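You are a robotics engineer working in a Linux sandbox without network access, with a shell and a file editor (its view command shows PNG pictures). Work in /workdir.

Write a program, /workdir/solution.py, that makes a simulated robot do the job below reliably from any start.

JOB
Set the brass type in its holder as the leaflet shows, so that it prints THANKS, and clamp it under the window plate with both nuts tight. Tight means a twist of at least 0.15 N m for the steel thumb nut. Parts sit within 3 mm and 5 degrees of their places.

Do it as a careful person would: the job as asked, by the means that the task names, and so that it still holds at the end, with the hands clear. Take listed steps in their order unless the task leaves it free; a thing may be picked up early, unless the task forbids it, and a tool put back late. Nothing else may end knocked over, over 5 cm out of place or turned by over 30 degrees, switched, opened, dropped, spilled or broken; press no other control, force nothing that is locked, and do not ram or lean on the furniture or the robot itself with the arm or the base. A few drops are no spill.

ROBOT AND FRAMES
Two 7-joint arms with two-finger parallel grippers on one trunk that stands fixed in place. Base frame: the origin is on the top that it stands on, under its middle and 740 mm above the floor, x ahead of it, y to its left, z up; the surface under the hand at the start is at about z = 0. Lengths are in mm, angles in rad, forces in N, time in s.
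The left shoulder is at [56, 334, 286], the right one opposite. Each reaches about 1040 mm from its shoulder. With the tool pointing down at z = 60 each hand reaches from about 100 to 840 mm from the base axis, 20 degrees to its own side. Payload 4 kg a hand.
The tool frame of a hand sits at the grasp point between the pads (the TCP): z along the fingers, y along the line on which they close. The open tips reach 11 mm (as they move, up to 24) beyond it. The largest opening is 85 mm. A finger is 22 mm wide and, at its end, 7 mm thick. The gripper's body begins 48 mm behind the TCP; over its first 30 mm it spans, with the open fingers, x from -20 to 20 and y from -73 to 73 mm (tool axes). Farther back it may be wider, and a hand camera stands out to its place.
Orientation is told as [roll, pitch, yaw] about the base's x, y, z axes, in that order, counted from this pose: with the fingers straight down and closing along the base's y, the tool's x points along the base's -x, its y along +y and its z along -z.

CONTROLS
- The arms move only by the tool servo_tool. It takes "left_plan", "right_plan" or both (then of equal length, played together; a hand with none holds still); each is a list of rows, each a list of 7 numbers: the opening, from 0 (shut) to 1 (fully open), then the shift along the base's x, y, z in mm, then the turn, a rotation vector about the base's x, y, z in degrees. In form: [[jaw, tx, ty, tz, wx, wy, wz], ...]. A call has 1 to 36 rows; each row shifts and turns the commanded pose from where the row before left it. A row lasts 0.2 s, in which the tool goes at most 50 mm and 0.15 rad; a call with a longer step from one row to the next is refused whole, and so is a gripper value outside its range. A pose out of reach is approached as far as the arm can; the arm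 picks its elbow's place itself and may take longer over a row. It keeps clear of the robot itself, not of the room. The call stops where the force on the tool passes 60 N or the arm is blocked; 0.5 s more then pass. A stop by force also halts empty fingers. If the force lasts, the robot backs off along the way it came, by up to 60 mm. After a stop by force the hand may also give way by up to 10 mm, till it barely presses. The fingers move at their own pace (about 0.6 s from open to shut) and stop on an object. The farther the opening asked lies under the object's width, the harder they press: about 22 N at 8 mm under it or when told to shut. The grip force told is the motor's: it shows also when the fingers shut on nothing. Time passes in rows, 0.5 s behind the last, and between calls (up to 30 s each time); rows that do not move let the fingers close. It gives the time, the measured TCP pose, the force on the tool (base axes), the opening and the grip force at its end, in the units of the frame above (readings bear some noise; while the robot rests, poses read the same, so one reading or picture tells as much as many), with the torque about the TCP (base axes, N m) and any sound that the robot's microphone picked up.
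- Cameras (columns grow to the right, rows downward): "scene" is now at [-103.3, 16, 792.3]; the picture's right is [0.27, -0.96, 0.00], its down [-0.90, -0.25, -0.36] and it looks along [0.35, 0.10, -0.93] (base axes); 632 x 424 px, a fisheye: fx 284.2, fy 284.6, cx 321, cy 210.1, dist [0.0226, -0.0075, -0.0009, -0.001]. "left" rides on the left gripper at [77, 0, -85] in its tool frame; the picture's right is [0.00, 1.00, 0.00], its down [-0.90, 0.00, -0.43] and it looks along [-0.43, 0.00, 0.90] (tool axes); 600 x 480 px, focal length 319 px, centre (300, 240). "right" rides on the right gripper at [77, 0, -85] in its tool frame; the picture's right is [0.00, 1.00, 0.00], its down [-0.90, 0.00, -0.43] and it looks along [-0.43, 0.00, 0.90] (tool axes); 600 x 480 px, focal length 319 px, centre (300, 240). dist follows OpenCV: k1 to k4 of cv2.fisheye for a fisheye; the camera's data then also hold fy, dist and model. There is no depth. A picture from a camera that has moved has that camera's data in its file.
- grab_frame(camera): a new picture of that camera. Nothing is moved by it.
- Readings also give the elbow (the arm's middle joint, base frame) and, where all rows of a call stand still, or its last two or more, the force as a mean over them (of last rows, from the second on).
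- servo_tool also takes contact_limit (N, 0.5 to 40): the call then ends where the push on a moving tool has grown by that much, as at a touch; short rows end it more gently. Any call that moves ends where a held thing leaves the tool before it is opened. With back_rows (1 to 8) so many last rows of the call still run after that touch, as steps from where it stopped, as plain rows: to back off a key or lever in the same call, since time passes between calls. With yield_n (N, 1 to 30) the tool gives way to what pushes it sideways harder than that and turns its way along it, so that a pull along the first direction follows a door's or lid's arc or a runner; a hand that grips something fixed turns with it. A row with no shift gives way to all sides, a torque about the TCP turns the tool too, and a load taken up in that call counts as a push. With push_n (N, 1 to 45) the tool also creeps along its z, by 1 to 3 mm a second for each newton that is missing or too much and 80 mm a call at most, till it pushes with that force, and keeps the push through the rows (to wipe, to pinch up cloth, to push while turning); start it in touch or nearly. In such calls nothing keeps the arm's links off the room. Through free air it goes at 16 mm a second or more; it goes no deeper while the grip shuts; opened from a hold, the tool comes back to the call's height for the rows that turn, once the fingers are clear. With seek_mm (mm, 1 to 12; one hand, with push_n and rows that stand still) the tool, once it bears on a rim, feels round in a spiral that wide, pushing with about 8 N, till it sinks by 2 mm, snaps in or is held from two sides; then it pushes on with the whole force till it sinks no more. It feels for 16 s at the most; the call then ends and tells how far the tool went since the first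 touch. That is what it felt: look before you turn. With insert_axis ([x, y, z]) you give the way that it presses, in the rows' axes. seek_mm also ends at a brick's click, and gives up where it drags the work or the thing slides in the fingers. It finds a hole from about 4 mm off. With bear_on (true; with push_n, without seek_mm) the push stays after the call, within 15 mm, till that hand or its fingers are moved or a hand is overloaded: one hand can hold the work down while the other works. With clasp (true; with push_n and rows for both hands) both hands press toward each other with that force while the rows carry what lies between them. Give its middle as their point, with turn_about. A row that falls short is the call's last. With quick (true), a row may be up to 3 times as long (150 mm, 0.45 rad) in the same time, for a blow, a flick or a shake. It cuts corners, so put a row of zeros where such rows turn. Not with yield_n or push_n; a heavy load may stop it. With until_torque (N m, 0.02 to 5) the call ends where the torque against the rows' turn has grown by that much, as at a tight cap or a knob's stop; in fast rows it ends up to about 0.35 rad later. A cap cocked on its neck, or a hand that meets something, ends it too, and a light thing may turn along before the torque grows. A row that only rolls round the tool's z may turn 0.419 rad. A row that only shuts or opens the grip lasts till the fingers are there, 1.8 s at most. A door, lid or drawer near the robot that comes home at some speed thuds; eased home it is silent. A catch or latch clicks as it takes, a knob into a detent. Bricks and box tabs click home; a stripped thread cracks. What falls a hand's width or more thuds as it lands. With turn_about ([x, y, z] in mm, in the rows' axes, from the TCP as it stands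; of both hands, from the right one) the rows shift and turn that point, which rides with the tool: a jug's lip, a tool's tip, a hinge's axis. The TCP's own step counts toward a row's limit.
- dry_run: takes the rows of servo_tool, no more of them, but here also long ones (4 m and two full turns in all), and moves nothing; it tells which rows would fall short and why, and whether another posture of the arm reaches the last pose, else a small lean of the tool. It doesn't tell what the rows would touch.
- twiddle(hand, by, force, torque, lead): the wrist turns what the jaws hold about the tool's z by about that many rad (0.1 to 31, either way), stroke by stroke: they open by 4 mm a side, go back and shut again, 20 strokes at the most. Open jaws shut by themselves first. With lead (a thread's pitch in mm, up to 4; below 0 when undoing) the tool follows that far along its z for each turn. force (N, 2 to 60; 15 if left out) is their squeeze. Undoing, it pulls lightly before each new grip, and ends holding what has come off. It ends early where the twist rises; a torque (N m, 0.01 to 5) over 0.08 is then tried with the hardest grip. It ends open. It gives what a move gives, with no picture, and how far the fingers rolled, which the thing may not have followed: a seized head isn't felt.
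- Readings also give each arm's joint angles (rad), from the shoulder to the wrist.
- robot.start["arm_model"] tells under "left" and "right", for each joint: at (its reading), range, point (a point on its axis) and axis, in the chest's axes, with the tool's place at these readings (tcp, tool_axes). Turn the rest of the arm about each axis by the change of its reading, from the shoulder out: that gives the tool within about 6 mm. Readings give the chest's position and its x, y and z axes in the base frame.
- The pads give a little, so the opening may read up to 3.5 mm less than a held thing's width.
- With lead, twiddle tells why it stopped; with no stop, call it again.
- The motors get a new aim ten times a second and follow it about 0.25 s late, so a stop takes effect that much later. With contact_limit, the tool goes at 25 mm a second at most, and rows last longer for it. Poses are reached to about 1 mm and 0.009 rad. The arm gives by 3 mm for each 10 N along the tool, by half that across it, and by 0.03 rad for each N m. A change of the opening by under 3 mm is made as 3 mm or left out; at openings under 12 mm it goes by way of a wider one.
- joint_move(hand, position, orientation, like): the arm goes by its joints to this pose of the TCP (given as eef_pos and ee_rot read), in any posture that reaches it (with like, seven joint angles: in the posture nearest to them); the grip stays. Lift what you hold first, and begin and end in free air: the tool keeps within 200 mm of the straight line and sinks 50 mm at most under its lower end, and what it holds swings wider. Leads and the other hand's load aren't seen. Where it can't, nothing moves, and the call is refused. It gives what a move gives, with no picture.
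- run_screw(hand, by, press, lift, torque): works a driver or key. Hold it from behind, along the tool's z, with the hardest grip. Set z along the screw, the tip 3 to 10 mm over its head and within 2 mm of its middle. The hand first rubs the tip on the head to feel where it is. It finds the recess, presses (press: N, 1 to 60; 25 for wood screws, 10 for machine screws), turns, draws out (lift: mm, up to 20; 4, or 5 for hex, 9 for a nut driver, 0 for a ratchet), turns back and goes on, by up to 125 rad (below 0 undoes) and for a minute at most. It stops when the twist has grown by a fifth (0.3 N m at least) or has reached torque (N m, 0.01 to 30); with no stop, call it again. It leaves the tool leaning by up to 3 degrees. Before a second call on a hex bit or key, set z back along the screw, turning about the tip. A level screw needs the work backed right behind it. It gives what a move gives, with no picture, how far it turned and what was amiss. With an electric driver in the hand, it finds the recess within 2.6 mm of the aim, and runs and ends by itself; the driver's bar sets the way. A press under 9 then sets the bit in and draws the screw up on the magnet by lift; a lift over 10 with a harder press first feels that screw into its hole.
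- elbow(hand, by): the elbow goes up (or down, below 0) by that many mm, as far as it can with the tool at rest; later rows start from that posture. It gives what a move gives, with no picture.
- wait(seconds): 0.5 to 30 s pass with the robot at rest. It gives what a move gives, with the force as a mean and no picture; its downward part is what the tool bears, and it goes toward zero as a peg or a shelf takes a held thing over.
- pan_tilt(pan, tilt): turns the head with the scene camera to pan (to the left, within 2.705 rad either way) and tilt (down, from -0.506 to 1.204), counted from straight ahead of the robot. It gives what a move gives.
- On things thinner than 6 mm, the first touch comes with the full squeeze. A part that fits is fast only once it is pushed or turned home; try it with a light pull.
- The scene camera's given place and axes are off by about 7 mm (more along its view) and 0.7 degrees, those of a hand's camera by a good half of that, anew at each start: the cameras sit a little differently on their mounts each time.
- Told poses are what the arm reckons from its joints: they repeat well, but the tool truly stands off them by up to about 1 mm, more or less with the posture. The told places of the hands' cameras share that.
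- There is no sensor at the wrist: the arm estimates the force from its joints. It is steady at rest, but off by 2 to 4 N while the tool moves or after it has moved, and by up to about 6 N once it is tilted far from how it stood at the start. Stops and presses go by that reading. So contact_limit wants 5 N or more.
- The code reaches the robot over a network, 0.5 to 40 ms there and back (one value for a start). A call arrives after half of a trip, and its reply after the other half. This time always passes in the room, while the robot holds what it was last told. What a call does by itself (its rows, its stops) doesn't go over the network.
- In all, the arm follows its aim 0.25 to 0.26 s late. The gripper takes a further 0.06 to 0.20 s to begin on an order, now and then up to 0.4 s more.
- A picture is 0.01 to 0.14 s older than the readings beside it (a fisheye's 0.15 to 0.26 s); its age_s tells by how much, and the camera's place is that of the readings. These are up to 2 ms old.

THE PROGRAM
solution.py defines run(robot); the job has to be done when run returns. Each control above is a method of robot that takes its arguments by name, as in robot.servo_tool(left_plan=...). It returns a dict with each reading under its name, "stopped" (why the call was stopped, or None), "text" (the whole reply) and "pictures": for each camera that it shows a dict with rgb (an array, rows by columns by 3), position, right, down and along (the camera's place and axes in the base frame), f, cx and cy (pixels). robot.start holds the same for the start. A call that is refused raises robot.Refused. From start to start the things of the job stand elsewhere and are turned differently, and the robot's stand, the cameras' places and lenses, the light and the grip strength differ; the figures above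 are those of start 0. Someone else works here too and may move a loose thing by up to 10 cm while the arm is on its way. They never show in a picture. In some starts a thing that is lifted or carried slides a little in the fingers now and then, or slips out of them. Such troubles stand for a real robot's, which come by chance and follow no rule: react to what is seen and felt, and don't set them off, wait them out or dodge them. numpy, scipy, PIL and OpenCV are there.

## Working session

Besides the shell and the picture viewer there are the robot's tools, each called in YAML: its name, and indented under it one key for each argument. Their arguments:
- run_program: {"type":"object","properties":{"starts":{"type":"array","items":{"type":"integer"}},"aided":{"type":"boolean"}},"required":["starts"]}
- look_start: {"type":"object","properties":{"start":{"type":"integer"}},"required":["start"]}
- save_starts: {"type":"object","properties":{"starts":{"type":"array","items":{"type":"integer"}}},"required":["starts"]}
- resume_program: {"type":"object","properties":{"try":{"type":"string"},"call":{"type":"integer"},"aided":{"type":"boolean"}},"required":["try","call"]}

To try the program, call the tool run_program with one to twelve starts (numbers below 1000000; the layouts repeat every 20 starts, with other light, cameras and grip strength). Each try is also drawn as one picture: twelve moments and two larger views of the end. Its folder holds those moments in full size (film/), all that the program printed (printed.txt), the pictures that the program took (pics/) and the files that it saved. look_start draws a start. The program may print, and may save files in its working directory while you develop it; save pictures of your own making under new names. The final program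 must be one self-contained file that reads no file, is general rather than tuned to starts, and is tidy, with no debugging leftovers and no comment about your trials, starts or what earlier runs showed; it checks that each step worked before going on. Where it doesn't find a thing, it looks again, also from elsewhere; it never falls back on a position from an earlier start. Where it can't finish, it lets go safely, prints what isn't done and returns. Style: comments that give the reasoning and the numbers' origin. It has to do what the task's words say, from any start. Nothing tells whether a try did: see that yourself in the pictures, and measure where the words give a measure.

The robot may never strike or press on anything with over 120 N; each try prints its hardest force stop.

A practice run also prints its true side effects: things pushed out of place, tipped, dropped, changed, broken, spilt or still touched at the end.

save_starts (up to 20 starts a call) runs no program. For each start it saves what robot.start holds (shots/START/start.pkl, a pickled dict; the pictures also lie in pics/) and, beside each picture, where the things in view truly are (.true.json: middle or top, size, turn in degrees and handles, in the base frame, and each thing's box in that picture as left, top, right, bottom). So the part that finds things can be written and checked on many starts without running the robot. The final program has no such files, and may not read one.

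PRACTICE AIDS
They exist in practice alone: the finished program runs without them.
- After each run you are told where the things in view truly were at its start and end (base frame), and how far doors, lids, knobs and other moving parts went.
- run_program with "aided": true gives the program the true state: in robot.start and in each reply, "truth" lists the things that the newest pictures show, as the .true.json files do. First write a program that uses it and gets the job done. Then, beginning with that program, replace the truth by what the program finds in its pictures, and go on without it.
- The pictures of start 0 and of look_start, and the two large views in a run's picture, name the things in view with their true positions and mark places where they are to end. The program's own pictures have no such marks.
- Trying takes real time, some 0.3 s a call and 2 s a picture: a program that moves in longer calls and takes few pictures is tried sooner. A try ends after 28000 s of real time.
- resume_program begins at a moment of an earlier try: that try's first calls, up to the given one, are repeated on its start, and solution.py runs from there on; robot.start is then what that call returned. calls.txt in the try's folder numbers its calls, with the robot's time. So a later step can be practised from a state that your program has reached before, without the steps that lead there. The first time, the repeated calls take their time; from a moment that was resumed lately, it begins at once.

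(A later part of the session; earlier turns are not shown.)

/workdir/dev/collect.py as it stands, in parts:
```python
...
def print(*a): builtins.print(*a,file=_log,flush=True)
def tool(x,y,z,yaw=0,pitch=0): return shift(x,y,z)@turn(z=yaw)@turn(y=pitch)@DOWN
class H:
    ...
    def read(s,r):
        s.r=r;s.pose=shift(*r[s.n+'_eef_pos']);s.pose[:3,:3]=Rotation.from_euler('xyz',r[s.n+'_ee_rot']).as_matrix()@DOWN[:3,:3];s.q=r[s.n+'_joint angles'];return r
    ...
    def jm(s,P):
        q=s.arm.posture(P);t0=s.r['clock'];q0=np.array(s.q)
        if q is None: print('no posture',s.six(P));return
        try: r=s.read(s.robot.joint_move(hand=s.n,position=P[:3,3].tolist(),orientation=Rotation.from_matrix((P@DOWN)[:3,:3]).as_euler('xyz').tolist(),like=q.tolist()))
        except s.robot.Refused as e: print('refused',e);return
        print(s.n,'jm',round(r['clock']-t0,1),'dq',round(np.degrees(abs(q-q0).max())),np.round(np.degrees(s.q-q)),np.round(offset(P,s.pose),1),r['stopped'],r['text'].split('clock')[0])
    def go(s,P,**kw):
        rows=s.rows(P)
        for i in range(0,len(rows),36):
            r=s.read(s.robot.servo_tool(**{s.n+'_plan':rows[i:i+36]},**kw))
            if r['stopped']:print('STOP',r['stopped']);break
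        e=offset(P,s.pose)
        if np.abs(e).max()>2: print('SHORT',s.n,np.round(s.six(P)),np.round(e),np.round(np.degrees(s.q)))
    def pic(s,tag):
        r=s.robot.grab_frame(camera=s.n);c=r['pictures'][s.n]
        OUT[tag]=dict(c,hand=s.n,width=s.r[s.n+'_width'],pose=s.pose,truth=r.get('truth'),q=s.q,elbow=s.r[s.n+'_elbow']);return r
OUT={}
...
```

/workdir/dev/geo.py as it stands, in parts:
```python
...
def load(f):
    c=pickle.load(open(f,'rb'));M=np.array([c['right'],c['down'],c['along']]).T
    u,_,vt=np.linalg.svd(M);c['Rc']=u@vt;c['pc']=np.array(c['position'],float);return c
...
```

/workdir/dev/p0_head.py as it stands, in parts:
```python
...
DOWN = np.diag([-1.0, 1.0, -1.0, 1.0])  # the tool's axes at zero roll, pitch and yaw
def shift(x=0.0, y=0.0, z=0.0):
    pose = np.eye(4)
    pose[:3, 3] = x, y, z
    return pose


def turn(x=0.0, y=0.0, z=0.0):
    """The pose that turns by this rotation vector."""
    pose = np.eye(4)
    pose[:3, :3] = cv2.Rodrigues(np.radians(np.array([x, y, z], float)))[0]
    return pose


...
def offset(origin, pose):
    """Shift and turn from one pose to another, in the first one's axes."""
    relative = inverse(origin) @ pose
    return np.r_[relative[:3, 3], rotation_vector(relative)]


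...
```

```bash
cd /workdir; cat dev/m1.py dev/m2.py dev/m3.py | head -150; ls runs/003_start0 runs/008_start0 shots/0 shots/0/pics; cat shots/0/pics/*scene.true.json | head -c 5000
```

```text
import sys;sys.path.insert(0,'dev')
from geo import *
V=[load(f'runs/003_start0/P{i}.pkl') for i in range(6)]
def plate(x,cp,i):
    R=rv([0,0,np.radians(x[3])]);p=x[:3];L,W,l,w,hx,hr=x[4:10];c=R.T@(cp-p)
    E=[(*e,True) for e in rect(L,W,0,30,10)+rect(l,w,0,24,6)+[circ(hx,0,0,hr,12),circ(-hx,0,0,hr,12)]]
    return place(E,R,p)
x,d,dv=fit(V,plate,[352,-76,23,-90,232,52,127,23,105,3.4],[3,3,1,1,1,1,3,2,3,1])
print(dv)
np.save('w/d3.npy',d)
cv2.imwrite('w/a.png',np.vstack([draw(V[i],cam(V[i],d+dv[i]),plate(x,V[i]['pc'],i),2,(0,90,600,190)) for i in (0,2)]))
import sys;sys.path.insert(0,'dev')
from geo import *
V=[load(f'runs/003_start0/H{i}.pkl') for i in range(13)]
def holder(x,cp,i):
    R=rv([0,0,np.radians(x[3])]);p=x[:3];L,W,l,w,dep,th,hx,hr,sh,tr=x[4:14];c=R.T@(cp-p)
    E=[(*e,True) for e in rect(L,W,0,30,10)+rect(l,w,0,24,6)]
    vis=[c[1]>-w/2+30,c[0]<l/2-30,c[1]<w/2-30,c[0]>-l/2+30]
    E+=[(*e,v) for e,v in zip(rect(l,w,-dep,14,4),vis)]
    vis=[c[1]<-W/2-30,c[0]>L/2+30,c[1]>W/2+30,c[0]<-L/2-30]
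    E+=[(*e,v) for e,v in zip(rect(L,W,-th,14,4),vis)]
    for s in (-1,1):
        d=c[:2]-[s*101,0];d/=np.linalg.norm(d);n=np.array([-d[1],d[0]])
        for k in (-1,1): E.append((*seg([s*hx+k*hr*n[0],k*hr*n[1],1],[s*hx+k*hr*n[0],k*hr*n[1],sh-3],5),True))
        P,T=circ(s*hx,0,sh,tr,12);E.append((P,T,True))
    return place(E,R,p)
x,d,dv=fit(V,holder,[242,14,22,-90,236,46,128,31,5,14,101,3,18,2.2],[3,3,3,1,.1,1,3,2,3,3,2,1,1,1],d0=np.load('w/d3.npy'),dsig=(.3,.05),rads=(6,5,3,2,1.5,1.5))
print(dv)
cv2.imwrite('w/a.png',np.vstack([draw(V[i],cam(V[i],d+dv[i]),holder(x,V[i]['pc'],i),3,b) for i,b in ((2,(30,110,550,150)),(12,(30,130,550,170)))]))
import sys,glob;sys.path.insert(0,'dev')
from geo import *
D=np.array([0.2,0.9,6.0,-.34,.02,.18])
for f in sorted(glob.glob('runs/003_start0/*.pkl'))[::5]:
    c=load(f);print(f[-8:],c['p'],c['pc']-c['p']-c['R']@[77,0,-85])
def typ(x,cp,i):
    R=rv([0,0,np.radians(x[3])]);p=x[:3];w,F,B,fh,bh=x[4:9];c=R.T@(cp-p);E=[]
    # silhouette edges only
    for sx in (-1,1):
        side=sx*c[0]>w/2
        E.append((*seg([sx*w/2,-B/2,bh],[sx*w/2,B/2,bh],8,.15),not side))
        E.append((*seg([sx*w/2,-F/2,0],[sx*w/2,F/2,0],8,.15),side))
        for sy in (-1,1):
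            fr=sy*c[1]>B/2
            E.append((*seg([sx*w/2,sy*B/2,fh+6],[sx*w/2,sy*B/2,bh],5,.15),fr!=side))
            E.append((*seg([sx*w/2,sy*F/2,0],[sx*w/2,sy*F/2,fh],2,.3),(sy*c[1]>F/2)!=side and (fr or abs(c[1])<40)))
            E.append((*seg([sx*w/2,sy*B/2,fh],[sx*w/2,sy*F/2,fh],2,.3),fr or (side and abs(c[1])<30)))
    for sy in (-1,1):
        fr=sy*c[1]>B/2
        E.append((*seg([-w/2,sy*B/2,bh],[w/2,sy*B/2,bh],8,.15),sy*c[1]<-30))
        E.append((*seg([-w/2,sy*F/2,fh],[w/2,sy*F/2,fh],8,.15),sy*c[1]>-5))
        E.append((*seg([-w/2,sy*F/2,0],[w/2,sy*F/2,0],8,.15),sy*c[1]>50))
        E.append((*seg([-w/2,sy*B/2,fh],[w/2,sy*B/2,fh],8,.15),sy*c[1]>50))
    return place(E,R,p)
T=dict(n=(356,66,-95,22),k=(339,127,-178,20),t=(319,180,-102,20),y=(385,200,-89,22),a=(322,279,-46,23),s=(260,343,-144,18),l=(190,204,-85,17))
ims=[];gl=[];res={}
for n,(X,Y,yaw,w) in T.items():
    V=[load(f'runs/003_start0/{n}{i}.pkl') for i in range(3)]
    if n=='a':X,Y,yaw=277,233,-47
    x,d,dv=fit(V,typ,[X-1,Y,8,yaw,w,30,22,6,22],[1,1,.3,1,1,1,1,2,1],d0=D,dsig=(.1,.02),rads=(4,3,2,1.5,1.5),sig_v=(.15,.02),verbose=False);print(n,x)
    res[n]=x
    row=[];g=[]
    for i in range(3):
        C=cam(V[i],d+dv[i]);u=proj(C,x[:3]+[0,0,12]);u=np.clip(u,[60,60],[540,420])
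        row.append(draw(V[i],C,typ(x,C[1],i),3,(int(u[0]-55),int(u[1]-55),110,110)))
        gx,gy=np.meshgrid(np.arange(-13,13,.1)+.05,-np.arange(-13,13,.1)-.05);P=np.dstack([gx,gy,0*gx+23])@rv([0,0,np.radians(x[3])]).T+x[:3];uv=proj(C,P).astype('f4')
        g.append(cv2.remap(V[i]['rgb'][:,:,::-1].copy(),uv[...,0],uv[...,1],cv2.INTER_CUBIC))
    ims.append(np.hstack(row));gl.append(np.vstack(g))
cv2.imwrite('w/a.png',np.vstack(ims[:3]));cv2.imwrite('w/b.png',np.hstack(gl))
pickle.dump(res,open('w/types3.pkl','wb'))
runs/003_start0:
H0.pkl
H1.pkl
H10.pkl
H11.pkl
H12.pkl
H2.pkl
H3.pkl
H4.pkl
H5.pkl
H6.pkl
H7.pkl
H8.pkl
H9.pkl
P0.pkl
P1.pkl
P2.pkl
P3.pkl
P4.pkl
P5.pkl
a0.pkl
a1.pkl
a2.pkl
calls.txt
film
film.png
h0.pkl
h1.pkl
h2.pkl
jaw0.pkl
jaw132.pkl
jaw212.pkl
jaw252.pkl
jaw344.pkl
jaw424.pkl
jaw512.pkl
jaw685.pkl
jaw853.pkl
k0.pkl
k1.pkl
k2.pkl
l0.pkl
l1.pkl
l2.pkl
n0.pkl
n1.pkl
n2.pkl
pics
printed.txt
s0.pkl
s1.pkl
s2.pkl
solution.py
t0.pkl
t1.pkl
t2.pkl
y0.pkl
y1.pkl
y2.pkl

runs/008_start0:
calls.txt
data.pkl
film
film.png
log.txt
pics
printed.txt
solution.py

shots/0:
pics
start.pkl

shots/0/pics:
000_left.json
000_left.png
000_left.true.json
000_right.json
000_right.png
000_right.true.json
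000_scene.json
000_scene.png
000_scene.true.json
{"time_s": 0.0, "things": [{"name": "type holder", "centre": [242.0, 14.0, 24.0], "size": [236.0, 46.0, 32.0], "yaw": -90.0, "tilt": 0, "foot_top_z": [8.0, 40.0], "box": [315, 183, 395, 218]}, {"name": "brass letter t type", "centre": [319.0, 180.0, 20.0], "size": [20.0, 30.0, 23.0], "yaw": -102.0, "tilt": 0, "foot_top_z": [8.0, 31.0], "box": [304, 161, 315, 172]}, {"name": "brass letter h type", "centre": [139.0, 41.0, 17.0], "size": [21.0, 30.0, 23.0], "yaw": 126.0, "tilt": 24, "foot_top_z": [-1.0, 35.0], "box": [332, 224, 344, 236]}, {"name": "brass letter a type", "centre": [322.0, 279.0, 20.0], "size": [23.0, 30.0, 23.0], "yaw": -46.0, "tilt": 0, "foot_top_z": [8.0, 31.0], "box": [274, 152, 286, 163]}, {"name": "brass letter n type", "centre": [356.0, 66.0, 20.0], "size": [22.0, 30.0, 23.0], "yaw": -95.0, "tilt": 0, "foot_top_z": [8.0, 31.0], "box": [342, 158, 353, 171]}, {"name": "brass letter k type", "centre": [339.0, 127.0, 20.0], "size": [20.0, 30.0, 23.0], "yaw": -178.0, "tilt": 0, "foot_top_z": [8.0, 31.0], "box": [322, 159, 332, 169]}, {"name": "brass letter s type", "centre": [260.0, 343.0, 20.0], "size": [18.0, 30.0, 23.0], "yaw": -144.0, "tilt": 0, "foot_top_z": [8.0, 31.0], "box": [250, 165, 261, 175]}, {"name": "window plate", "centre": [352.0, -76.0, 21.0], "size": [232.0, 52.0, 5.0], "yaw": -90.0, "tilt": 0, "foot_top_z": [18.0, 23.0], "box": [354, 160, 426, 193]}, {"name": "steel thumb nut", "centre": [181.0, -138.0, 13.0], "size": [23.0, 22.0, 10.0], "yaw": 71.0, "tilt": 0, "foot_top_z": [8.0, 18.0], "box": [396, 229, 404, 236]}, {"name": "steel thumb nut", "centre": [261.0, -136.0, 13.0], "size": [23.0, 22.0, 10.0], "yaw": 62.0, "tilt": 0, "foot_top_z": [8.0, 18.0], "box": [400, 204, 408, 211]}, {"name":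 "brass letter y type", "centre": [385.0, 200.0, 20.0], "size": [22.0, 30.0, 23.0], "yaw": -89.0, "tilt": 0, "foot_top_z": [8.0, 31.0], "box": [305, 142, 313, 153]}, {"name": "stamp leaflet", "centre": [564.0, 35.0, 133.0], "size": [420.0, 193.0, 265.0], "yaw": -90.0, "tilt": 0, "foot_top_z": [0.0, 265.0], "box": [303, 41, 448, 158]}, {"name": "type project board", "centre": [297.0, 14.0, 9.0], "size": [700.0, 300.0, 18.0], "yaw": -90.0, "tilt": 0, "foot_top_z": [0.0, 18.0], "box": [237, 128, 465, 261]}, {"name": "brass letter l type", "centre": [190.0, 204.0, 20.0], "size": [17.0, 30.0, 23.0], "yaw": -85.0, "tilt": 0, "foot_top_z": [8.0, 31.0], "box": [285, 195, 293, 206]}, {"name": "floral paper pad", "centre": [569.0, 570.0, 14.0], "size": [152.0, 152.0, 9.0], "yaw": -97.0, "tilt": 0, "foot_top_z": [9.0, 18.0], "box": [207, 73, 259, 114]}, {"name": "script paper pad", "centre": [574.0, 575.0, 5.0], "size": [152.0, 152.0, 9.0], "yaw": -86.0, "tilt": 0, "foot_top_z": [0.0, 9.0], "box": [208, 75, 258, 112]}]}
```

View /workdir/start0/pics/000_scene.png

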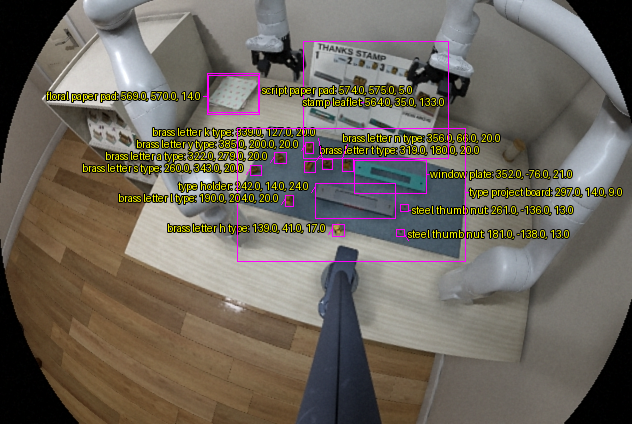

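```bash
cd /workdir; cat > dev/lay.py <<'E'
import json,glob,sys
def things(s):
    T=[]
    for f in glob.glob(f'shots/{s}/pics/*.true.json'):
        for t in json.load(open(f))['things']:
            if not any(u['name']==t['name'] and u['centre']==t['centre'] for u in T): T.append(t)
    return T
if __name__=='__main__':
  for s in range(20):
    o=[]
    for t in sorted(things(s),key=lambda t:t['name']):
        n=t['name'];c=t['centre']
        k=n.split()[2].upper() if 'letter' in n else 'nut' if 'nut' in n else {'type holder':'HO','window plate':'PL','type project board':'BO'}.get(n)
        if k:o.append(f"{k}({c[0]:.0f},{c[1]:.0f}"+(f",{t['yaw']:.0f}" if k!='nut' else '')+(f" t{t['tilt']}" if t['tilt'] else '')+")")
    print(s,' '.join(o))
E
python3 dev/lay.py
python3 - <<'E'
import pickle,cv2,numpy as np
D=pickle.load(open('/workdir/runs/008_start0/data.pkl','rb'));print(list(D))
ims=[cv2.resize(D[f'{h}_S{i}']['rgb'][:,:,::-1],None,fx=.66,fy=.66,interpolation=cv2.INTER_AREA) for h in('left','right') for i in range(4)]
cv2.imwrite('/workdir/w/a.png',np.vstack([np.hstack(ims[:4]),np.hstack(ims[4:])]))
E
```

```text
0 A(322,279,-46) H(139,41,126 t24) K(339,127,-178) L(190,204,-85) N(356,66,-95) S(260,343,-144) T(319,180,-102) Y(385,200,-89) nut(181,-138) nut(261,-136) HO(242,14,-90) BO(297,14,-90) PL(352,-76,-90)
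1 A(250,274,-144) H(138,59,-26) K(272,11,-178) L(170,167,-84) N(300,187,-90) S(236,147,-91) T(334,101,105) Y(366,167,-87) nut(158,115) nut(402,-68) HO(225,-22,-88) BO(280,-21,-88) PL(338,-109,-88)
2 A(355,238,58) H(218,81,162) K(472,140,-116) L(232,160,-86) N(383,64,-20) S(295,278,72) T(436,48,-75) Y(427,153,-89) nut(153,-167) nut(333,-38) HO(281,-31,-90) BO(336,-31,-90) PL(390,-121,-90)
3 A(355,276,-111) H(143,59,111) K(343,-93,180) L(234,226,-86) N(405,124,26) S(458,268,2) T(299,203,-138) Y(429,220,-89) nut(155,-38) nut(459,-98) HO(283,7,91) BO(339,35,-90) PL(394,-55,-90)
4 A(347,272,-103) H(218,-80,33) K(320,-181,131) L(234,176,-86) N(371,97,-105) S(299,154,-93) T(427,66,26) Y(429,170,-89) nut(147,-98) nut(338,-88) HO(284,-15,-90) BO(339,-15,-90) PL(394,-105,-90)
5 A(384,161,87) K(416,-189,-46) L(184,126,-86) N(374,79,-51) S(288,212,-83) T(436,-45,103) Y(379,120,-89) nut(64,-162) nut(427,-117) HO(234,-65,-90) BO(289,-65,-90) PL(344,-155,-90)
6 A(325,147,135) H(122,17,-17 t26) K(357,29,85) L(184,76,-86) N(434,74,-122) S(380,120,21) T(286,45,19) Y(379,70,-89) nut(130,-99 t25) nut(260,-277) HO(234,-115,-90) BO(289,-115,-90) PL(344,-205,-90)
7 A(296,298,150) H(70,169,-151) K(484,76,8) L(240,198,-87) N(309,182,-177) S(439,231,115) T(365,197,148) Y(434,186,-91) nut(183,139 t24) nut(332,-43) HO(284,6,-92) BO(339,4,-92) PL(391,-87,-92)
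8 A(356,258,58) H(31,150,-76) K(479,79,-179) L(234,176,-86) N(321,-84,96) S(450,225,110) T(503,-23,1 t90) Y(429,170,-89) nut(185,-207 t47) nut(336,11) HO(292,67,-2) BO(339,-15,-90) PL(394,-105,-90)
9 A(414,292,-85) H(237,281,-146) K(343,-70,10) L(227,196,-84) N(485,-9,-55) S(344,276,81) T(399,114,153) Y(423,195,-88) nut(235,-130) nut(330,-168) HO(282,6,-89) BO(337,7,-89) PL(394,-81,-89)
10 A(365,283,-82) H(169,164,-26) K(336,168,-60) L(189,234,-87) N(320,248,-92) S(240,297,67) T(437,171,-162) Y(384,225,-90) nut(159,33) nut(255,-116) HO(237,42,-91) BO(292,41,-91) PL(345,-49,-91)
11 A(240,234,-179) H(171,285,33) K(453,-51,169 t90) L(174,156,-85) N(420,95,110) S(354,208,54) T(338,39,158) Y(369,152,-88) nut(86,-133) nut(279,25) HO(226,-34,-90) BO(281,-34,-90) PL(337,-123,-90)
12 A(317,224,-62) H(20,205,132) K(392,-2,89) L(184,126,-86) N(388,56,147) S(244,144,140) T(410,-70,-114) Y(379,120,-89) nut(172,-198) nut(432,-202) HO(234,-65,-90) BO(289,-65,-90) PL(344,-155,-90)
13 A(328,267,107) H(217,244,103) K(386,152,179) L(233,132,-84) N(344,-60,167) S(396,240,-78) T(346,38,93) Y(428,130,-88) nut(190,-169 t31) nut(342,-229) HO(288,-58,-89) BO(343,-57,-89) PL(400,-145,-89)
14 A(410,252,-48) H(166,252,178 t90) K(480,-29,-107) L(234,176,-86) N(488,138,161) S(479,214,-51) T(473,46,127) Y(429,170,-89) nut(261,-269) nut(483,-128) HO(279,-1,-77) BO(339,-15,-90) PL(394,-105,-90)
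15 A(319,279,-40) H(95,-24,164) K(397,39,86) L(184,176,-86) N(294,71,-129) S(260,262,-69) T(424,-42,-61) Y(379,170,-89) nut(81,-91) nut(280,-202) HO(234,-15,-90) BO(289,-15,-90) PL(344,-105,-90)
16 A(288,171,-25) H(58,103,30) K(432,14,-121) L(184,126,-86) N(433,83,-140) S(227,205,-167) T(365,28,-13) Y(379,120,-89) nut(135,-159 t40) nut(259,-265) HO(234,-65,-90) BO(289,-65,-90) PL(344,-155,-90)
17 A(351,189,154) H(140,41,-102) K(352,-8,117) L(234,76,-86) N(480,86,2) S(425,130,159) T(414,-41,-137) Y(429,70,-89) nut(143,-50) nut(337,-270) HO(284,-115,-90) BO(339,-115,-90) PL(394,-205,-90)
18 A(353,190,172) H(173,292,-166) K(350,29,-130) L(180,135,-84) N(433,109,145) S(284,225,-166) T(430,-150,72) Y(375,133,-88) nut(68,-237) nut(274,-224) HO(234,-55,-89) BO(289,-54,-89) PL(346,-143,-89)
19 A(369,139,34) H(95,-39,-24) K(326,-42,-113) L(184,76,-86) N(314,92,-91) S(293,205,-58) T(411,-120,105) Y(379,70,-89) nut(76,-246) nut(398,-292) HO(234,-115,-90) BO(289,-115,-90) PL(344,-205,-90)
['left_S0', 'left_S1', 'left_S2', 'left_S3', 'left_C0', 'left_C1', 'left_C2', 'left_C3', 'left_C4', 'left_O0_0', 'left_O0_1', 'left_O1_0', 'left_O1_1', 'left_O2_0', 'left_O2_1', 'left_O4_0', 'left_O4_1', 'left_O5_0', 'left_O5_1', 'left_O6_0', 'left_O6_1', 'right_S0', 'right_S1', 'right_S2', 'right_S3', 'right_C0', 'right_C1', 'right_C2', 'right_C3', 'right_C4', 'right_O1_0', 'right_O1_1', 'right_O2_0', 'right_O2_1']
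```

View /workdir/w/a.png

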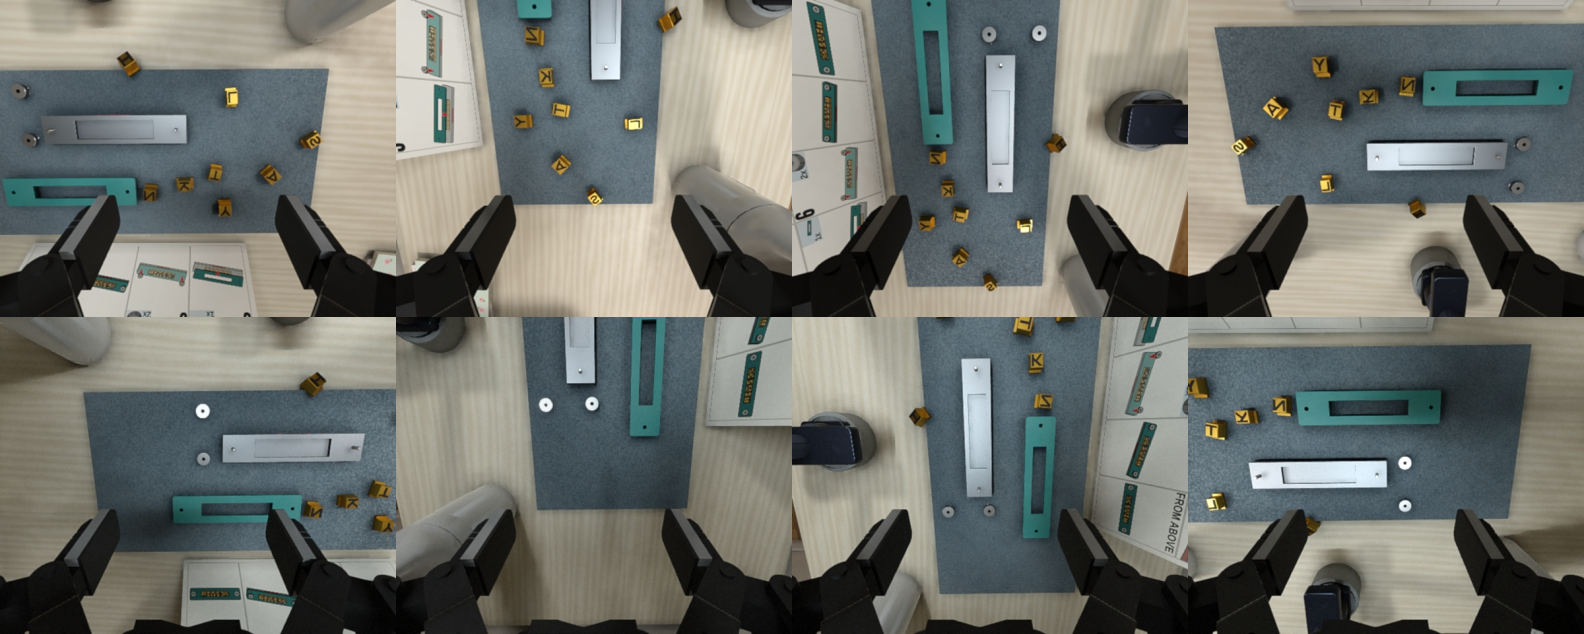

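```bash
cd /workdir; sed -n '1,/^OUT={}/p' dev/collect.py > dev/exp_base.py
cat > dev/exp1.py <<'E'
def things(r): return r['truth'] if isinstance(r['truth'],list) else r['truth']['things']
def jaw(h,w):
    h.jaw=w/85.3;r=h.read(h.robot.servo_tool(**{h.n+'_plan':[[h.jaw,0,0,0,0,0,0]]}));print('jaw',w,r[h.n+'_width'],r[h.n+'_grip_force'],r['clock'],r['text'].split('clock')[0]);return r
def down(h,d,n=1,**kw):
    z=h.pose[2,3];t=h.r['clock']
    r=h.read(h.robot.servo_tool(**{h.n+'_plan':[[h.jaw,0,0,-d/n,0,0,0]]*n},**kw));print('down',d,'->',round(z-h.pose[2,3],2),'z',round(h.pose[2,3],2),r[h.n+'_ft_force'],r[h.n+'_width'],round(r['clock']-t,1),r['stopped'],'|',r['text'].split('clock')[0]);return r
def run(robot):
    hs={n:H(robot,n) for n in('left','right')}
    for h in hs.values(): h.jm(tool(330,400*h.sign,300,60*h.sign))
    h=hs['left']
    h.jm(tool(230,120,80,90))
    for w in (0,22,40,60):
        jaw(h,w);h.go(tool(230,120,42,90));down(h,25,12,contact_limit=5);down(h,-20)
    W=dict(t=19.6,h=21.3,a=23.2,n=21.5,k=20.3,s=17.7)
    x=63.85-.9;HO=shift(242,14,24.4)@turn(z=-90)
    for L,(X,Y) in dict(t=(319,180),h=(139,41),a=(300,260),n=(356,66),k=(339,127),s=(260,343)).items():
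        c=x-W[L]/2;x-=W[L]+.4
        if L=='h': continue
        h.jm(tool(X,Y,110,90));jaw(h,40)
        t=[t for t in things(h.pic(L+'0')) if t['name']==f'brass letter {L} type'][0];print(t)
        P=shift(*t['centre'][:2],8)@turn(z=t['yaw']);G=shift(-2.5,0,9+23.5)@turn(z=180)@DOWN
        h.jm(shift(0,0,35)@P@G);t=[t for t in things(h.pic(L+'1')) if t['name']==f'brass letter {L} type'][0];print(t)
        P=shift(*t['centre'][:2],8)@turn(z=t['yaw']);h.go(shift(0,0,30)@P@G)
        h.go(P@G);h.pic(L+'2');jaw(h,0);h.pic(L+'3');down(h,-50,2);h.pic(L+'4')
        Q=HO@shift(c,0,-6.4)@G
        h.jm(shift(0,0,35)@Q);h.pic(L+'5');h.go(shift(0,0,10)@Q);h.pic(L+'6');print(offset(Q,h.pose))
        down(h,14,7,contact_limit=6);h.pic(L+'7');jaw(h,32);down(h,-40,2);print([t for t in things(h.pic(L+'8')) if t['name']==f'brass letter {L} type'])
    # plate
    jaw(h,70);P=shift(352,-76,20.5)@turn(z=-90);G=shift(0,0,17)@turn(z=180)@DOWN
    h.jm(shift(0,0,50)@P@G);h.pic('p0');h.go(P@G);jaw(h,0);h.pic('p1');down(h,-60,3);h.pic('p2')
    Q=HO@shift(0,0,3.1)@G
    h.jm(shift(0,0,45)@Q);h.pic('p3');h.go(shift(0,0,22)@Q);h.pic('p4');down(h,26,13,contact_limit=6);h.pic('p5');jaw(h,66);down(h,-60,2);print(things(h.pic('p6')))
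    for i,(X,Y) in enumerate([(181,-138),(261,-136)]):
        jaw(h,40);h.jm(tool(X,Y,100,90));r=h.pic(f'u{i}0');t=min([t for t in things(r) if 'nut' in t['name']],key=lambda t:np.hypot(t['centre'][0]-X,t['centre'][1]-Y));print(t)
        X,Y=t['centre'][:2];h.go(tool(X,Y,8+2+23.5,90));h.pic(f'u{i}1');jaw(h,0);down(h,-60,2);h.pic(f'u{i}2')
        Q=tool(242,14+101*(2*i-1),40+2+23.5,90)
        h.jm(shift(0,0,25)@Q);h.pic(f'u{i}3');h.go(shift(0,0,5)@Q);h.pic(f'u{i}4');down(h,12,6,contact_limit=5);h.pic(f'u{i}5')
        for k in range(6):
            t=h.r['clock'];r=h.read(robot.twiddle(hand='left',by=31,lead=1,torque=.3));print('tw',r['clock']-t,h.pose[:3,3],r['stopped'],r['text'] if k==0 else r['text'].split('clock')[0],list(r) if k==0 else '');print([t for t in things(h.pic(f'u{i}6{k}')) if 'nut' in t['name'] or 'holder' in t['name']])
            if r['stopped'] or k==3: break
        h.jaw=.5;down(h,-60,2);h.pic(f'u{i}7')
    h.jm(tool(250,14,200,90));print(things(h.pic('end')))
    pickle.dump(OUT,open('data.pkl','wb'))
E
cat dev/p0_head.py dev/p2_kin.py dev/exp_base.py dev/exp1.py > solution.py
```

```text
(no output)
```

run_program:
  starts: [0]
  aided: true

```text
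start 0: the program ran to its end; ended at 362 s after 180 calls; force stops 2, the hardest at 60 N; side effects: none; picture: runs/009_start0/film.png
truly, at the start (base frame, mm): type holder middle [242.0, 14.0, 24.0], turned -90.0 degrees; brass letter t type middle [319.0, 180.0, 20.0], turned -102.0 degrees; brass letter h type middle [139.0, 41.0, 17.0], turned 126.0 degrees; brass letter a type middle [322.0, 279.0, 20.0], turned -46.0 degrees; brass letter n type middle [356.0, 66.0, 20.0], turned -95.0 degrees; brass letter k type middle [339.0, 127.0, 20.0], turned -178.0 degrees; brass letter s type middle [260.0, 343.0, 20.0], turned -144.0 degrees; window plate middle [352.0, -76.0, 21.0], turned -90.0 degrees; steel thumb nut middle [181.0, -138.0, 13.0], turned 71.0 degrees; steel thumb nut middle [261.0, -136.0, 13.0], turned 62.0 degrees; brass letter y type middle [385.0, 200.0, 20.0], turned -89.0 degrees; stamp leaflet middle [564.0, 35.0, 133.0], turned -90.0 degrees; type project board middle [297.0, 14.0, 9.0], turned -90.0 degrees; brass letter l type middle [190.0, 204.0, 20.0], turned -85.0 degrees; floral paper pad middle [569.0, 570.0, 14.0], turned -97.0 degrees; script paper pad middle [574.0, 575.0, 5.0], turned -86.0 degrees
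truly, at the end (base frame, mm): type holder middle [235.0, 14.0, 24.0], turned -87.0 degrees; brass letter t type middle [238.0, -38.0, 30.0], turned -88.0 degrees; brass letter h type middle [138.0, 41.0, 17.0], turned 126.0 degrees; brass letter a type middle [236.0, 4.0, 30.0], turned -86.0 degrees; brass letter n type middle [234.0, 27.0, 30.0], turned -86.0 degrees; brass letter k type middle [233.0, 49.0, 33.0], turned -87.0 degrees; brass letter s type middle [260.0, 343.0, 20.0], turned -144.0 degrees; window plate middle [234.0, 13.0, 36.0], turned -86.0 degrees; steel thumb nut middle [241.0, -87.0, 37.0], turned -13.0 degrees; steel thumb nut middle [246.0, 113.0, 50.0], turned -121.0 degrees; type project board middle [297.0, 14.0, 9.0], turned -90.0 degrees; brass letter l type middle [190.0, 204.0, 20.0], turned -85.0 degrees; brass letter y type middle [386.0, 200.0, 20.0], turned -89.0 degrees; stamp leaflet middle [564.0, 35.0, 133.0], turned -90.0 degrees; lace bobbin middle [594.0, -525.0, 45.0], turned 90.0 degrees
```

```bash
cd /workdir; cut -c1-520 runs/009_start0/log.txt | grep -v "^left jm" | sed -e "s/'size': \[[^]]*\], //g" -e "s/, 'box': \[[^]]*\]//g"
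```

```text
right jm 6.4 dq 35 [-5.  0. -4. -0. -0. -0.  0.] [-0.3 -0.9  0.1  0.   0.   0.1] None 
jaw 0 0.0 18.1 13.6 
STOP stopped in row 2 (left hand): the force on the tool passed its limit at 60 N (the readings are from after the stop); the commanded pose is now the measured one
SHORT left [230. 120.  42.   0.   0.  90.] [  0.  -0. -16.  -0.  -0.  -0.] [ 50.  25.  -1. 138.   2.  18.  37.]
down 25 -> 0.0 z 58.5 [1.0, -0.8, 0.9] 0.0 1.0 stopped in row 2 (left hand): the force on the tool changed by as much as was asked; the commanded pose now lies on the row's line, as far along as the tool got | 
down -20 -> -19.9 z 78.4 [0.8, -0.9, 1.5] 0.0 0.7 None | 
jaw 22 22.1 0.0 17.1 
SHORT left [230. 120.  42.   0.   0.  90.] [ 2. -6. -8.  0.  0. -0.] [ 49.  27.  -1. 138.   3.  15.  36.]
down 25 -> -1.7 z 51.3 [-0.1, 0.8, 6.9] 27.5 0.9 stopped in row 2 (left hand): the force on the tool changed by as much as was asked; the commanded pose now lies on the row's line, as far along as the tool got | 
down -20 -> -17.6 z 68.9 [-0.3, -1.2, 1.2] 19.5 0.8 stopped in row 1 (left hand): the held thing left the tool; the commanded pose is now the measured one | 
jaw 40 40.3 0.0 20.7 
STOP stopped in row 2 (left hand): the force on the tool passed its limit at 60 N (the readings are from after the stop); the commanded pose is now the measured one
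SHORT left [230. 120.  42.   0.   0.  90.] [-0. -0. -6. -0.  0. -0.] [ 49.  27.  -2. 138.   3.  15.  36.]
down 25 -> 0.0 z 47.7 [0.3, -1.4, 1.7] 40.3 1.0 stopped in row 2 (left hand): the force on the tool changed by as much as was asked; the commanded pose now lies on the row's line, as far along as the tool got | 
down -20 -> -20.3 z 68.0 [1.0, -0.7, 1.0] 40.3 0.7 None | 
jaw 60 60.5 0.1 24.5 
down 25 -> 15.5 z 26.8 [-0.8, -1.7, 2.5] 60.5 2.5 stopped in row 9 (left hand): the force on the tool changed by as much as was asked; the commanded pose now lies on the row's line, as far along as the tool got | 
down -20 -> -20.0 z 46.8 [0.2, 0.2, -0.3] 60.5 0.7 None | 
jaw 40 40.3 0.1 31.7 
{'name': 'brass letter t type', 'centre': [248.0, 194.0, 20.0], 'yaw': -101.0, 'tilt': 0, 'foot_top_z': [8.0, 31.0]}
no posture [248.47702249 196.45406796  75.5          0.           0.
  79.        ]
{'name': 'brass letter t type', 'centre': [248.0, 194.0, 20.0], 'yaw': -101.0, 'tilt': 0, 'foot_top_z': [8.0, 31.0]}
jaw 0 22.1 21.7 36.7 
down -50 -> -50.5 z 90.7 [0.1, -0.4, -2.1] 22.1 1.0 None | 
[  0.15         0.3        -10.2         -0.11429311   0.11488941
  -0.29803372]
down 14 -> 2.9 z 57.8 [-0.4, -0.7, 1.7] 22.1 1.3 stopped in row 4 (left hand): the force on the tool changed by as much as was asked; the commanded pose now lies on the row's line, as far along as the tool got | 
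jaw 32 32.3 0.0 44.5 
down -40 -> -40.4 z 98.1 [1.2, 0.5, -0.9] 32.3 1.0 None | 
[{'name': 'brass letter t type', 'centre': [240.0, -38.0, 33.0], 'yaw': -90.0, 'tilt': 17, 'foot_top_z': [18.0, 49.0]}]
jaw 40 40.3 0.0 49.6 
{'name': 'brass letter a type', 'centre': [322.0, 279.0, 20.0], 'yaw': -46.0, 'tilt': 0, 'foot_top_z': [8.0, 31.0]}
{'name': 'brass letter a type', 'centre': [322.0, 279.0, 20.0], 'yaw': -46.0, 'tilt': 0, 'foot_top_z': [8.0, 31.0]}
jaw 0 22.1 21.7 55.4 
down -50 -> -50.4 z 91.2 [0.4, 0.3, -0.6] 22.1 1.0 None | 
[ -0.75         0.         -10.2          0.17085439  -0.28709655
  -0.41230918]
down 14 -> 2.8 z 57.9 [0.1, -0.3, 2.4] 22.1 1.4 stopped in row 4 (left hand): the force on the tool changed by as much as was asked; the commanded pose now lies on the row's line, as far along as the tool got | 
jaw 32 32.3 0.0 62.8 
down -40 -> -40.7 z 98.5 [1.0, 0.4, 1.1] 32.3 1.0 None | 
[{'name': 'brass letter a type', 'centre': [240.0, 4.0, 34.0], 'yaw': -90.0, 'tilt': 19, 'foot_top_z': [18.0, 50.0]}]
jaw 40 40.3 0.1 66.5 
{'name': 'brass letter n type', 'centre': [356.0, 65.0, 20.0], 'yaw': -95.0, 'tilt': 0, 'foot_top_z': [8.0, 31.0]}
{'name': 'brass letter n type', 'centre': [356.0, 65.0, 20.0], 'yaw': -95.0, 'tilt': 0, 'foot_top_z': [8.0, 31.0]}
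jaw 0 22.1 21.8 70.7 
down -50 -> -50.0 z 90.3 [0.3, 0.4, -0.2] 22.1 0.9 None | 
[-0.2         0.3        -9.7         0.22888438 -0.11518744 -0.29791883]
down 14 -> 2.4 z 57.8 [0.8, -0.2, 1.8] 22.1 1.2 stopped in row 3 (left hand): the force on the tool changed by as much as was asked; the commanded pose now lies on the row's line, as far along as the tool got | 
jaw 32 32.3 0.1 76.7 
down -40 -> -41.1 z 98.8 [2.3, -0.6, 1.5] 32.3 0.9 None | 
[{'name': 'brass letter n type', 'centre': [239.0, 28.0, 34.0], 'yaw': -90.0, 'tilt': 20, 'foot_top_z': [18.0, 50.0]}]
jaw 40 40.3 0.1 80.5 
{'name': 'brass letter k type', 'centre': [339.0, 127.0, 20.0], 'yaw': -178.0, 'tilt': 0, 'foot_top_z': [8.0, 31.0]}
{'name': 'brass letter k type', 'centre': [339.0, 127.0, 20.0], 'yaw': -178.0, 'tilt': 0, 'foot_top_z': [8.0, 31.0]}
jaw 0 22.1 22.0 88.6 
down -50 -> -50.5 z 90.8 [1.9, -1.7, -1.4] 22.1 1.0 None | 
[ -0.7          0.1        -10.5          0.22992749   0.28588157
  -0.29872045]
down 14 -> 3.6 z 57.4 [0.0, -0.8, 1.7] 22.1 1.5 stopped in row 4 (left hand): the force on the tool changed by as much as was asked; the commanded pose now lies on the row's line, as far along as the tool got | 
jaw 32 32.3 0.2 99.3 
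down -40 -> -40.2 z 97.5 [0.6, -0.1, 1.0] 32.3 0.9 None | 
[{'name': 'brass letter k type', 'centre': [239.0, 49.0, 34.0], 'yaw': -90.0, 'tilt': 20, 'foot_top_z': [18.0, 50.0]}]
no posture [260. 343. 110.   0.   0.  90.]
jaw 40 40.3 0.0 101.2 
{'name': 'brass letter s type', 'centre': [260.0, 343.0, 20.0], 'yaw': -144.0, 'tilt': 0, 'foot_top_z': [8.0, 31.0]}
no posture [262.02254249 344.46946313  75.5          0.           0.
  36.        ]
{'name': 'brass letter s type', 'centre': [260.0, 343.0, 20.0], 'yaw': -144.0, 'tilt': 0, 'foot_top_z': [8.0, 31.0]}
SHORT left [262. 344.  70.   0.   0.  36.] [ 52. -66.  -8.  -0.   0. -15.] [-34.  51. -86. 145.  68.  57.  25.]
SHORT left [262. 344.  40.   0.   0.  36.] [ 46. -59. -35.  -0.   0. -14.] [-36.  53. -86. 145.  69.  58.  28.]
jaw 0 0.0 15.9 107.0 
down -50 -> -50.5 z 125.6 [-1.6, -0.7, 2.2] 0.0 0.9 None | 
[-3.00000000e-01  0.00000000e+00 -9.20000000e+00  1.16696151e-05
  1.14591559e-01 -1.16696112e-02]
down 14 -> 10.6 z 49.1 [1.6, 0.7, 1.0] 0.0 2.3 stopped in row 7 (left hand): the force on the tool changed by as much as was asked; the commanded pose now lies on the row's line, as far along as the tool got | 
jaw 32 31.9 0.0 117.3 
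down -40 -> -40.6 z 89.7 [-0.4, -0.1, -0.2] 31.9 1.0 None | 
[{'name': 'brass letter s type', 'centre': [260.0, 343.0, 20.0], 'yaw': -144.0, 'tilt': 0, 'foot_top_z': [8.0, 31.0]}]
jaw 70 69.9 0.0 119.4 
jaw 0 52.1 21.9 124.5 
down -60 -> -60.5 z 98.2 [1.0, 0.3, -0.2] 52.1 1.2 None | 
down 26 -> 4.1 z 62.2 [-0.2, 0.2, 2.2] 52.1 1.4 stopped in row 4 (left hand): the force on the tool changed by as much as was asked; the commanded pose now lies on the row's line, as far along as the tool got | 
jaw 66 66.4 0.1 131.0 
down -60 -> -60.4 z 122.5 [-1.3, -1.1, 1.7] 66.4 1.1 None | 
[{'name': 'type holder', 'centre': [236.0, 14.0, 24.0], 'yaw': -87.0, 'tilt': 0, 'foot_top_z': [8.0, 40.0]}, {'name': 'brass letter t type', 'centre': [240.0, -38.0, 33.0], 'yaw': -90.0, 'tilt': 17, 'foot_top_z': [18.0, 49.0]}, {'name': 'brass letter h type', 'centre': [139.0, 41.0, 17.0], 'yaw': 126.0, 'tilt': 23, 'foot_top_z': [-1.0, 35.0]}, {'name': 'brass letter a type', 'centre': [239.0, 4.0, 33.0], 'size': [23.0, 30.0, 23.0],
jaw 40 39.7 0.1 133.2 
{'name': 'steel thumb nut', 'centre': [181.0, -138.0, 13.0], 'yaw': 71.0, 'tilt': 0, 'foot_top_z': [8.0, 18.0]}
jaw 0 22.9 21.7 137.4 
down -60 -> -60.8 z 94.2 [1.2, 0.4, 0.4] 22.9 1.1 None | 
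down 12 -> 8.5 z 61.8 [1.4, -1.2, 3.1] 22.9 1.7 stopped in row 6 (left hand): the force on the tool changed by as much as was asked; the commanded pose now lies on the row's line, as far along as the tool got | 
tw 61.29999999999998 [241.2 -86.7  59.3] None clock: 203.7
left_eef_pos: [241.2, -86.7, 59.3]
left_ee_rot: [0.009, -0.007, -1.74]
left_ft_force: [0.4, -0.5, 1.5]
left_mean force: [0.2, -0.53, 1.3]
left_ft_torque: [0.18, 0.05, 0.04]
left_width: 35.3
left_grip_force: 0.0
left_joint angles: [0.55, 0.962, -1.044, 1.798, 1.002, 1.007, 2.869]
left_elbow: [356.1, 159.0, 531.0]
right_eef_pos: [329.9, -400.5, 300.0]
right_ee_rot: [-0.002, 0.0, -1.047]
right_ft_force: [0.0, -0.7, -0.3]
right_mean force: [0.06, -0.73, -0.21]
right_ft_torque: [0.08, -0.02, 0.17]
right_width: 85.3
right_grip_force: 0.0
right_joint angles: [-0.337, -0.045, -0.075, 1.929, -0.002, 1.26, 2.356]
right_elbow: [40.2, -328.9, 705.9]
chest position: [-0.0, -0.1, 285.9]
chest axes: [[1.0, 0.0, 0.0], [0.0, 1.0, 0.0], [0.0, 0.0, 1.0]]
head pan, tilt: [0.274, 1.201]
stops so far: 2, the hardest at 60 N
fingers rolled: 15.882
strokes: 6 ['stopped', 'text', 'clock', 'left_eef_pos', 'left_ee_rot', 'left_ft_force', 'left_mean force', 'left_ft_torque', 'left_width', 'left_grip_force', 'left_joint angles', 'left_elbow', 'right_eef_pos', 'right_ee_rot', 'right_ft_force', 'right_mean force', 'right_ft_torque', 'right_width', 'right_grip_force', 'right_joint angles', 'right_elbow', 'chest position', 'chest axes', 'head pan, tilt', 'stops so far', 'fingers rolled', 'strokes', 'truth', 'pictures']
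[{'name': 'type holder', 'centre': [236.0, 14.0, 24.0], 'yaw': -87.0, 'tilt': 0, 'foot_top_z': [8.0, 40.0]}, {'name': 'steel thumb nut', 'centre': [241.0, -87.0, 39.0], 'yaw': -120.0, 'tilt': 0, 'foot_top_z': [34.0, 44.0]}, {'name': 'steel thumb nut', 'centre': [261.0, -136.0, 13.0], 'yaw': 62.0, 'tilt': 0, 'foot_top_z': [8.0, 18.0]}]
tw 64.19999999999999 [241.6 -86.   58.5] it turns too hard, or the strokes slip, at about 0.25 N m  
[{'name': 'type holder', 'centre': [235.0, 14.0, 24.0], 'yaw': -87.0, 'tilt': 0, 'foot_top_z': [8.0, 40.0]}, {'name': 'steel thumb nut', 'centre': [241.0, -87.0, 37.0], 'yaw': -13.0, 'tilt': 0, 'foot_top_z': [32.0, 42.0]}, {'name': 'steel thumb nut', 'centre': [261.0, -136.0, 13.0], 'yaw': 62.0, 'tilt': 0, 'foot_top_z': [8.0, 18.0]}]
down -60 -> -60.3 z 118.8 [1.3, 0.6, -0.8] 42.4 1.1 None | 
jaw 40 39.3 0.0 270.3 
{'name': 'steel thumb nut', 'centre': [261.0, -136.0, 13.0], 'yaw': 62.0, 'tilt': 0, 'foot_top_z': [8.0, 18.0]}
jaw 0 22.5 22.1 275.4 
down -60 -> -60.1 z 94.0 [-0.2, 0.8, 0.3] 22.5 0.9 None | 
down 12 -> -0.2 z 71.3 [0.0, 0.1, 0.3] 22.1 1.1 stopped in row 2 (left hand): the force on the tool changed by as much as was asked; the commanded pose now lies on the row's line, as far along as the tool got | 
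tw 61.19999999999999 [241.6 116.4  76.9] None clock: 342.2
left_eef_pos: [241.6, 116.4, 76.9]
left_ee_rot: [-0.004, -0.004, -1.759]
left_ft_force: [0.7, 0.4, 1.0]
left_mean force: [0.73, 0.52, 1.16]
left_ft_torque: [0.16, 0.08, 0.02]
left_width: 34.4
left_grip_force: 0.0
left_joint angles: [0.021, 0.798, -1.251, 2.328, 1.086, 0.869, 2.862]
left_elbow: [357.0, 332.9, 583.8]
right_eef_pos: [329.9, -400.4, 300.0]
right_ee_rot: [-0.002, 0.0, -1.046]
right_ft_force: [-0.2, -0.9, -0.6]
right_mean force: [-0.25, -0.97, -0.59]
right_ft_torque: [0.13, -0.07, 0.16]
right_width: 85.3
right_grip_force: 0.1
right_joint angles: [-0.335, -0.045, -0.073, 1.929, -0.002, 1.26, 2.356]
right_elbow: [40.2, -328.9, 705.9]
chest position: [-0.0, -0.1, 285.9]
chest axes: [[1.0, 0.0, 0.0], [0.0, 1.0, 0.0], [0.0, 0.0, 1.0]]
head pan, tilt: [0.274, 1.201]
stops so far: 2, the hardest at 60 N
fingers rolled: 15.882
strokes: 6 ['stopped', 'text', 'clock', 'left_eef_pos', 'left_ee_rot', 'left_ft_force', 'left_mean force', 'left_ft_torque', 'left_width', 'left_grip_force', 'left_joint angles', 'left_elbow', 'right_eef_pos', 'right_ee_rot', 'right_ft_force', 'right_mean force', 'right_ft_torque', 'right_width', 'right_grip_force', 'right_joint angles', 'right_elbow', 'chest position', 'chest axes', 'head pan, tilt', 'stops so far', 'fingers rolled', 'strokes', 'truth', 'pictures']
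[{'name': 'type holder', 'centre': [235.0, 14.0, 24.0], 'yaw': -87.0, 'tilt': 0, 'foot_top_z': [8.0, 40.0]}, {'name': 'steel thumb nut', 'centre': [241.0, -87.0, 37.0], 'yaw': -13.0, 'tilt': 0, 'foot_top_z': [32.0, 42.0]}, {'name': 'steel thumb nut', 'centre': [242.0, 116.0, 50.0], 'yaw': -137.0, 'tilt': 4, 'foot_top_z': [44.0, 57.0]}]
tw 16.30000000000001 [241.  116.8  79.8] the grip shut on nothing  
[{'name': 'type holder', 'centre': [235.0, 14.0, 24.0], 'yaw': -87.0, 'tilt': 0, 'foot_top_z': [8.0, 40.0]}, {'name': 'steel thumb nut', 'centre': [241.0, -87.0, 37.0], 'yaw': -13.0, 'tilt': 0, 'foot_top_z': [32.0, 42.0]}, {'name': 'steel thumb nut', 'centre': [246.0, 113.0, 50.0], 'yaw': -121.0, 'tilt': 4, 'foot_top_z': [44.0, 56.0]}]
down -60 -> -60.1 z 139.9 [1.0, -0.1, -0.4] 42.4 1.0 None | 
[{'name': 'type holder', 'centre': [235.0, 14.0, 24.0], 'yaw': -87.0, 'tilt': 0, 'foot_top_z': [8.0, 40.0]}, {'name': 'brass letter t type', 'centre': [238.0, -38.0, 30.0], 'yaw': -88.0, 'tilt': 0, 'foot_top_z': [18.0, 41.0]}, {'name': 'brass letter h type', 'centre': [138.0, 41.0, 17.0], 'yaw': 126.0, 'tilt': 22, 'foot_top_z': [0.0, 35.0]}, {'name': 'brass letter a type', 'centre': [236.0, 4.0, 30.0], '
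```

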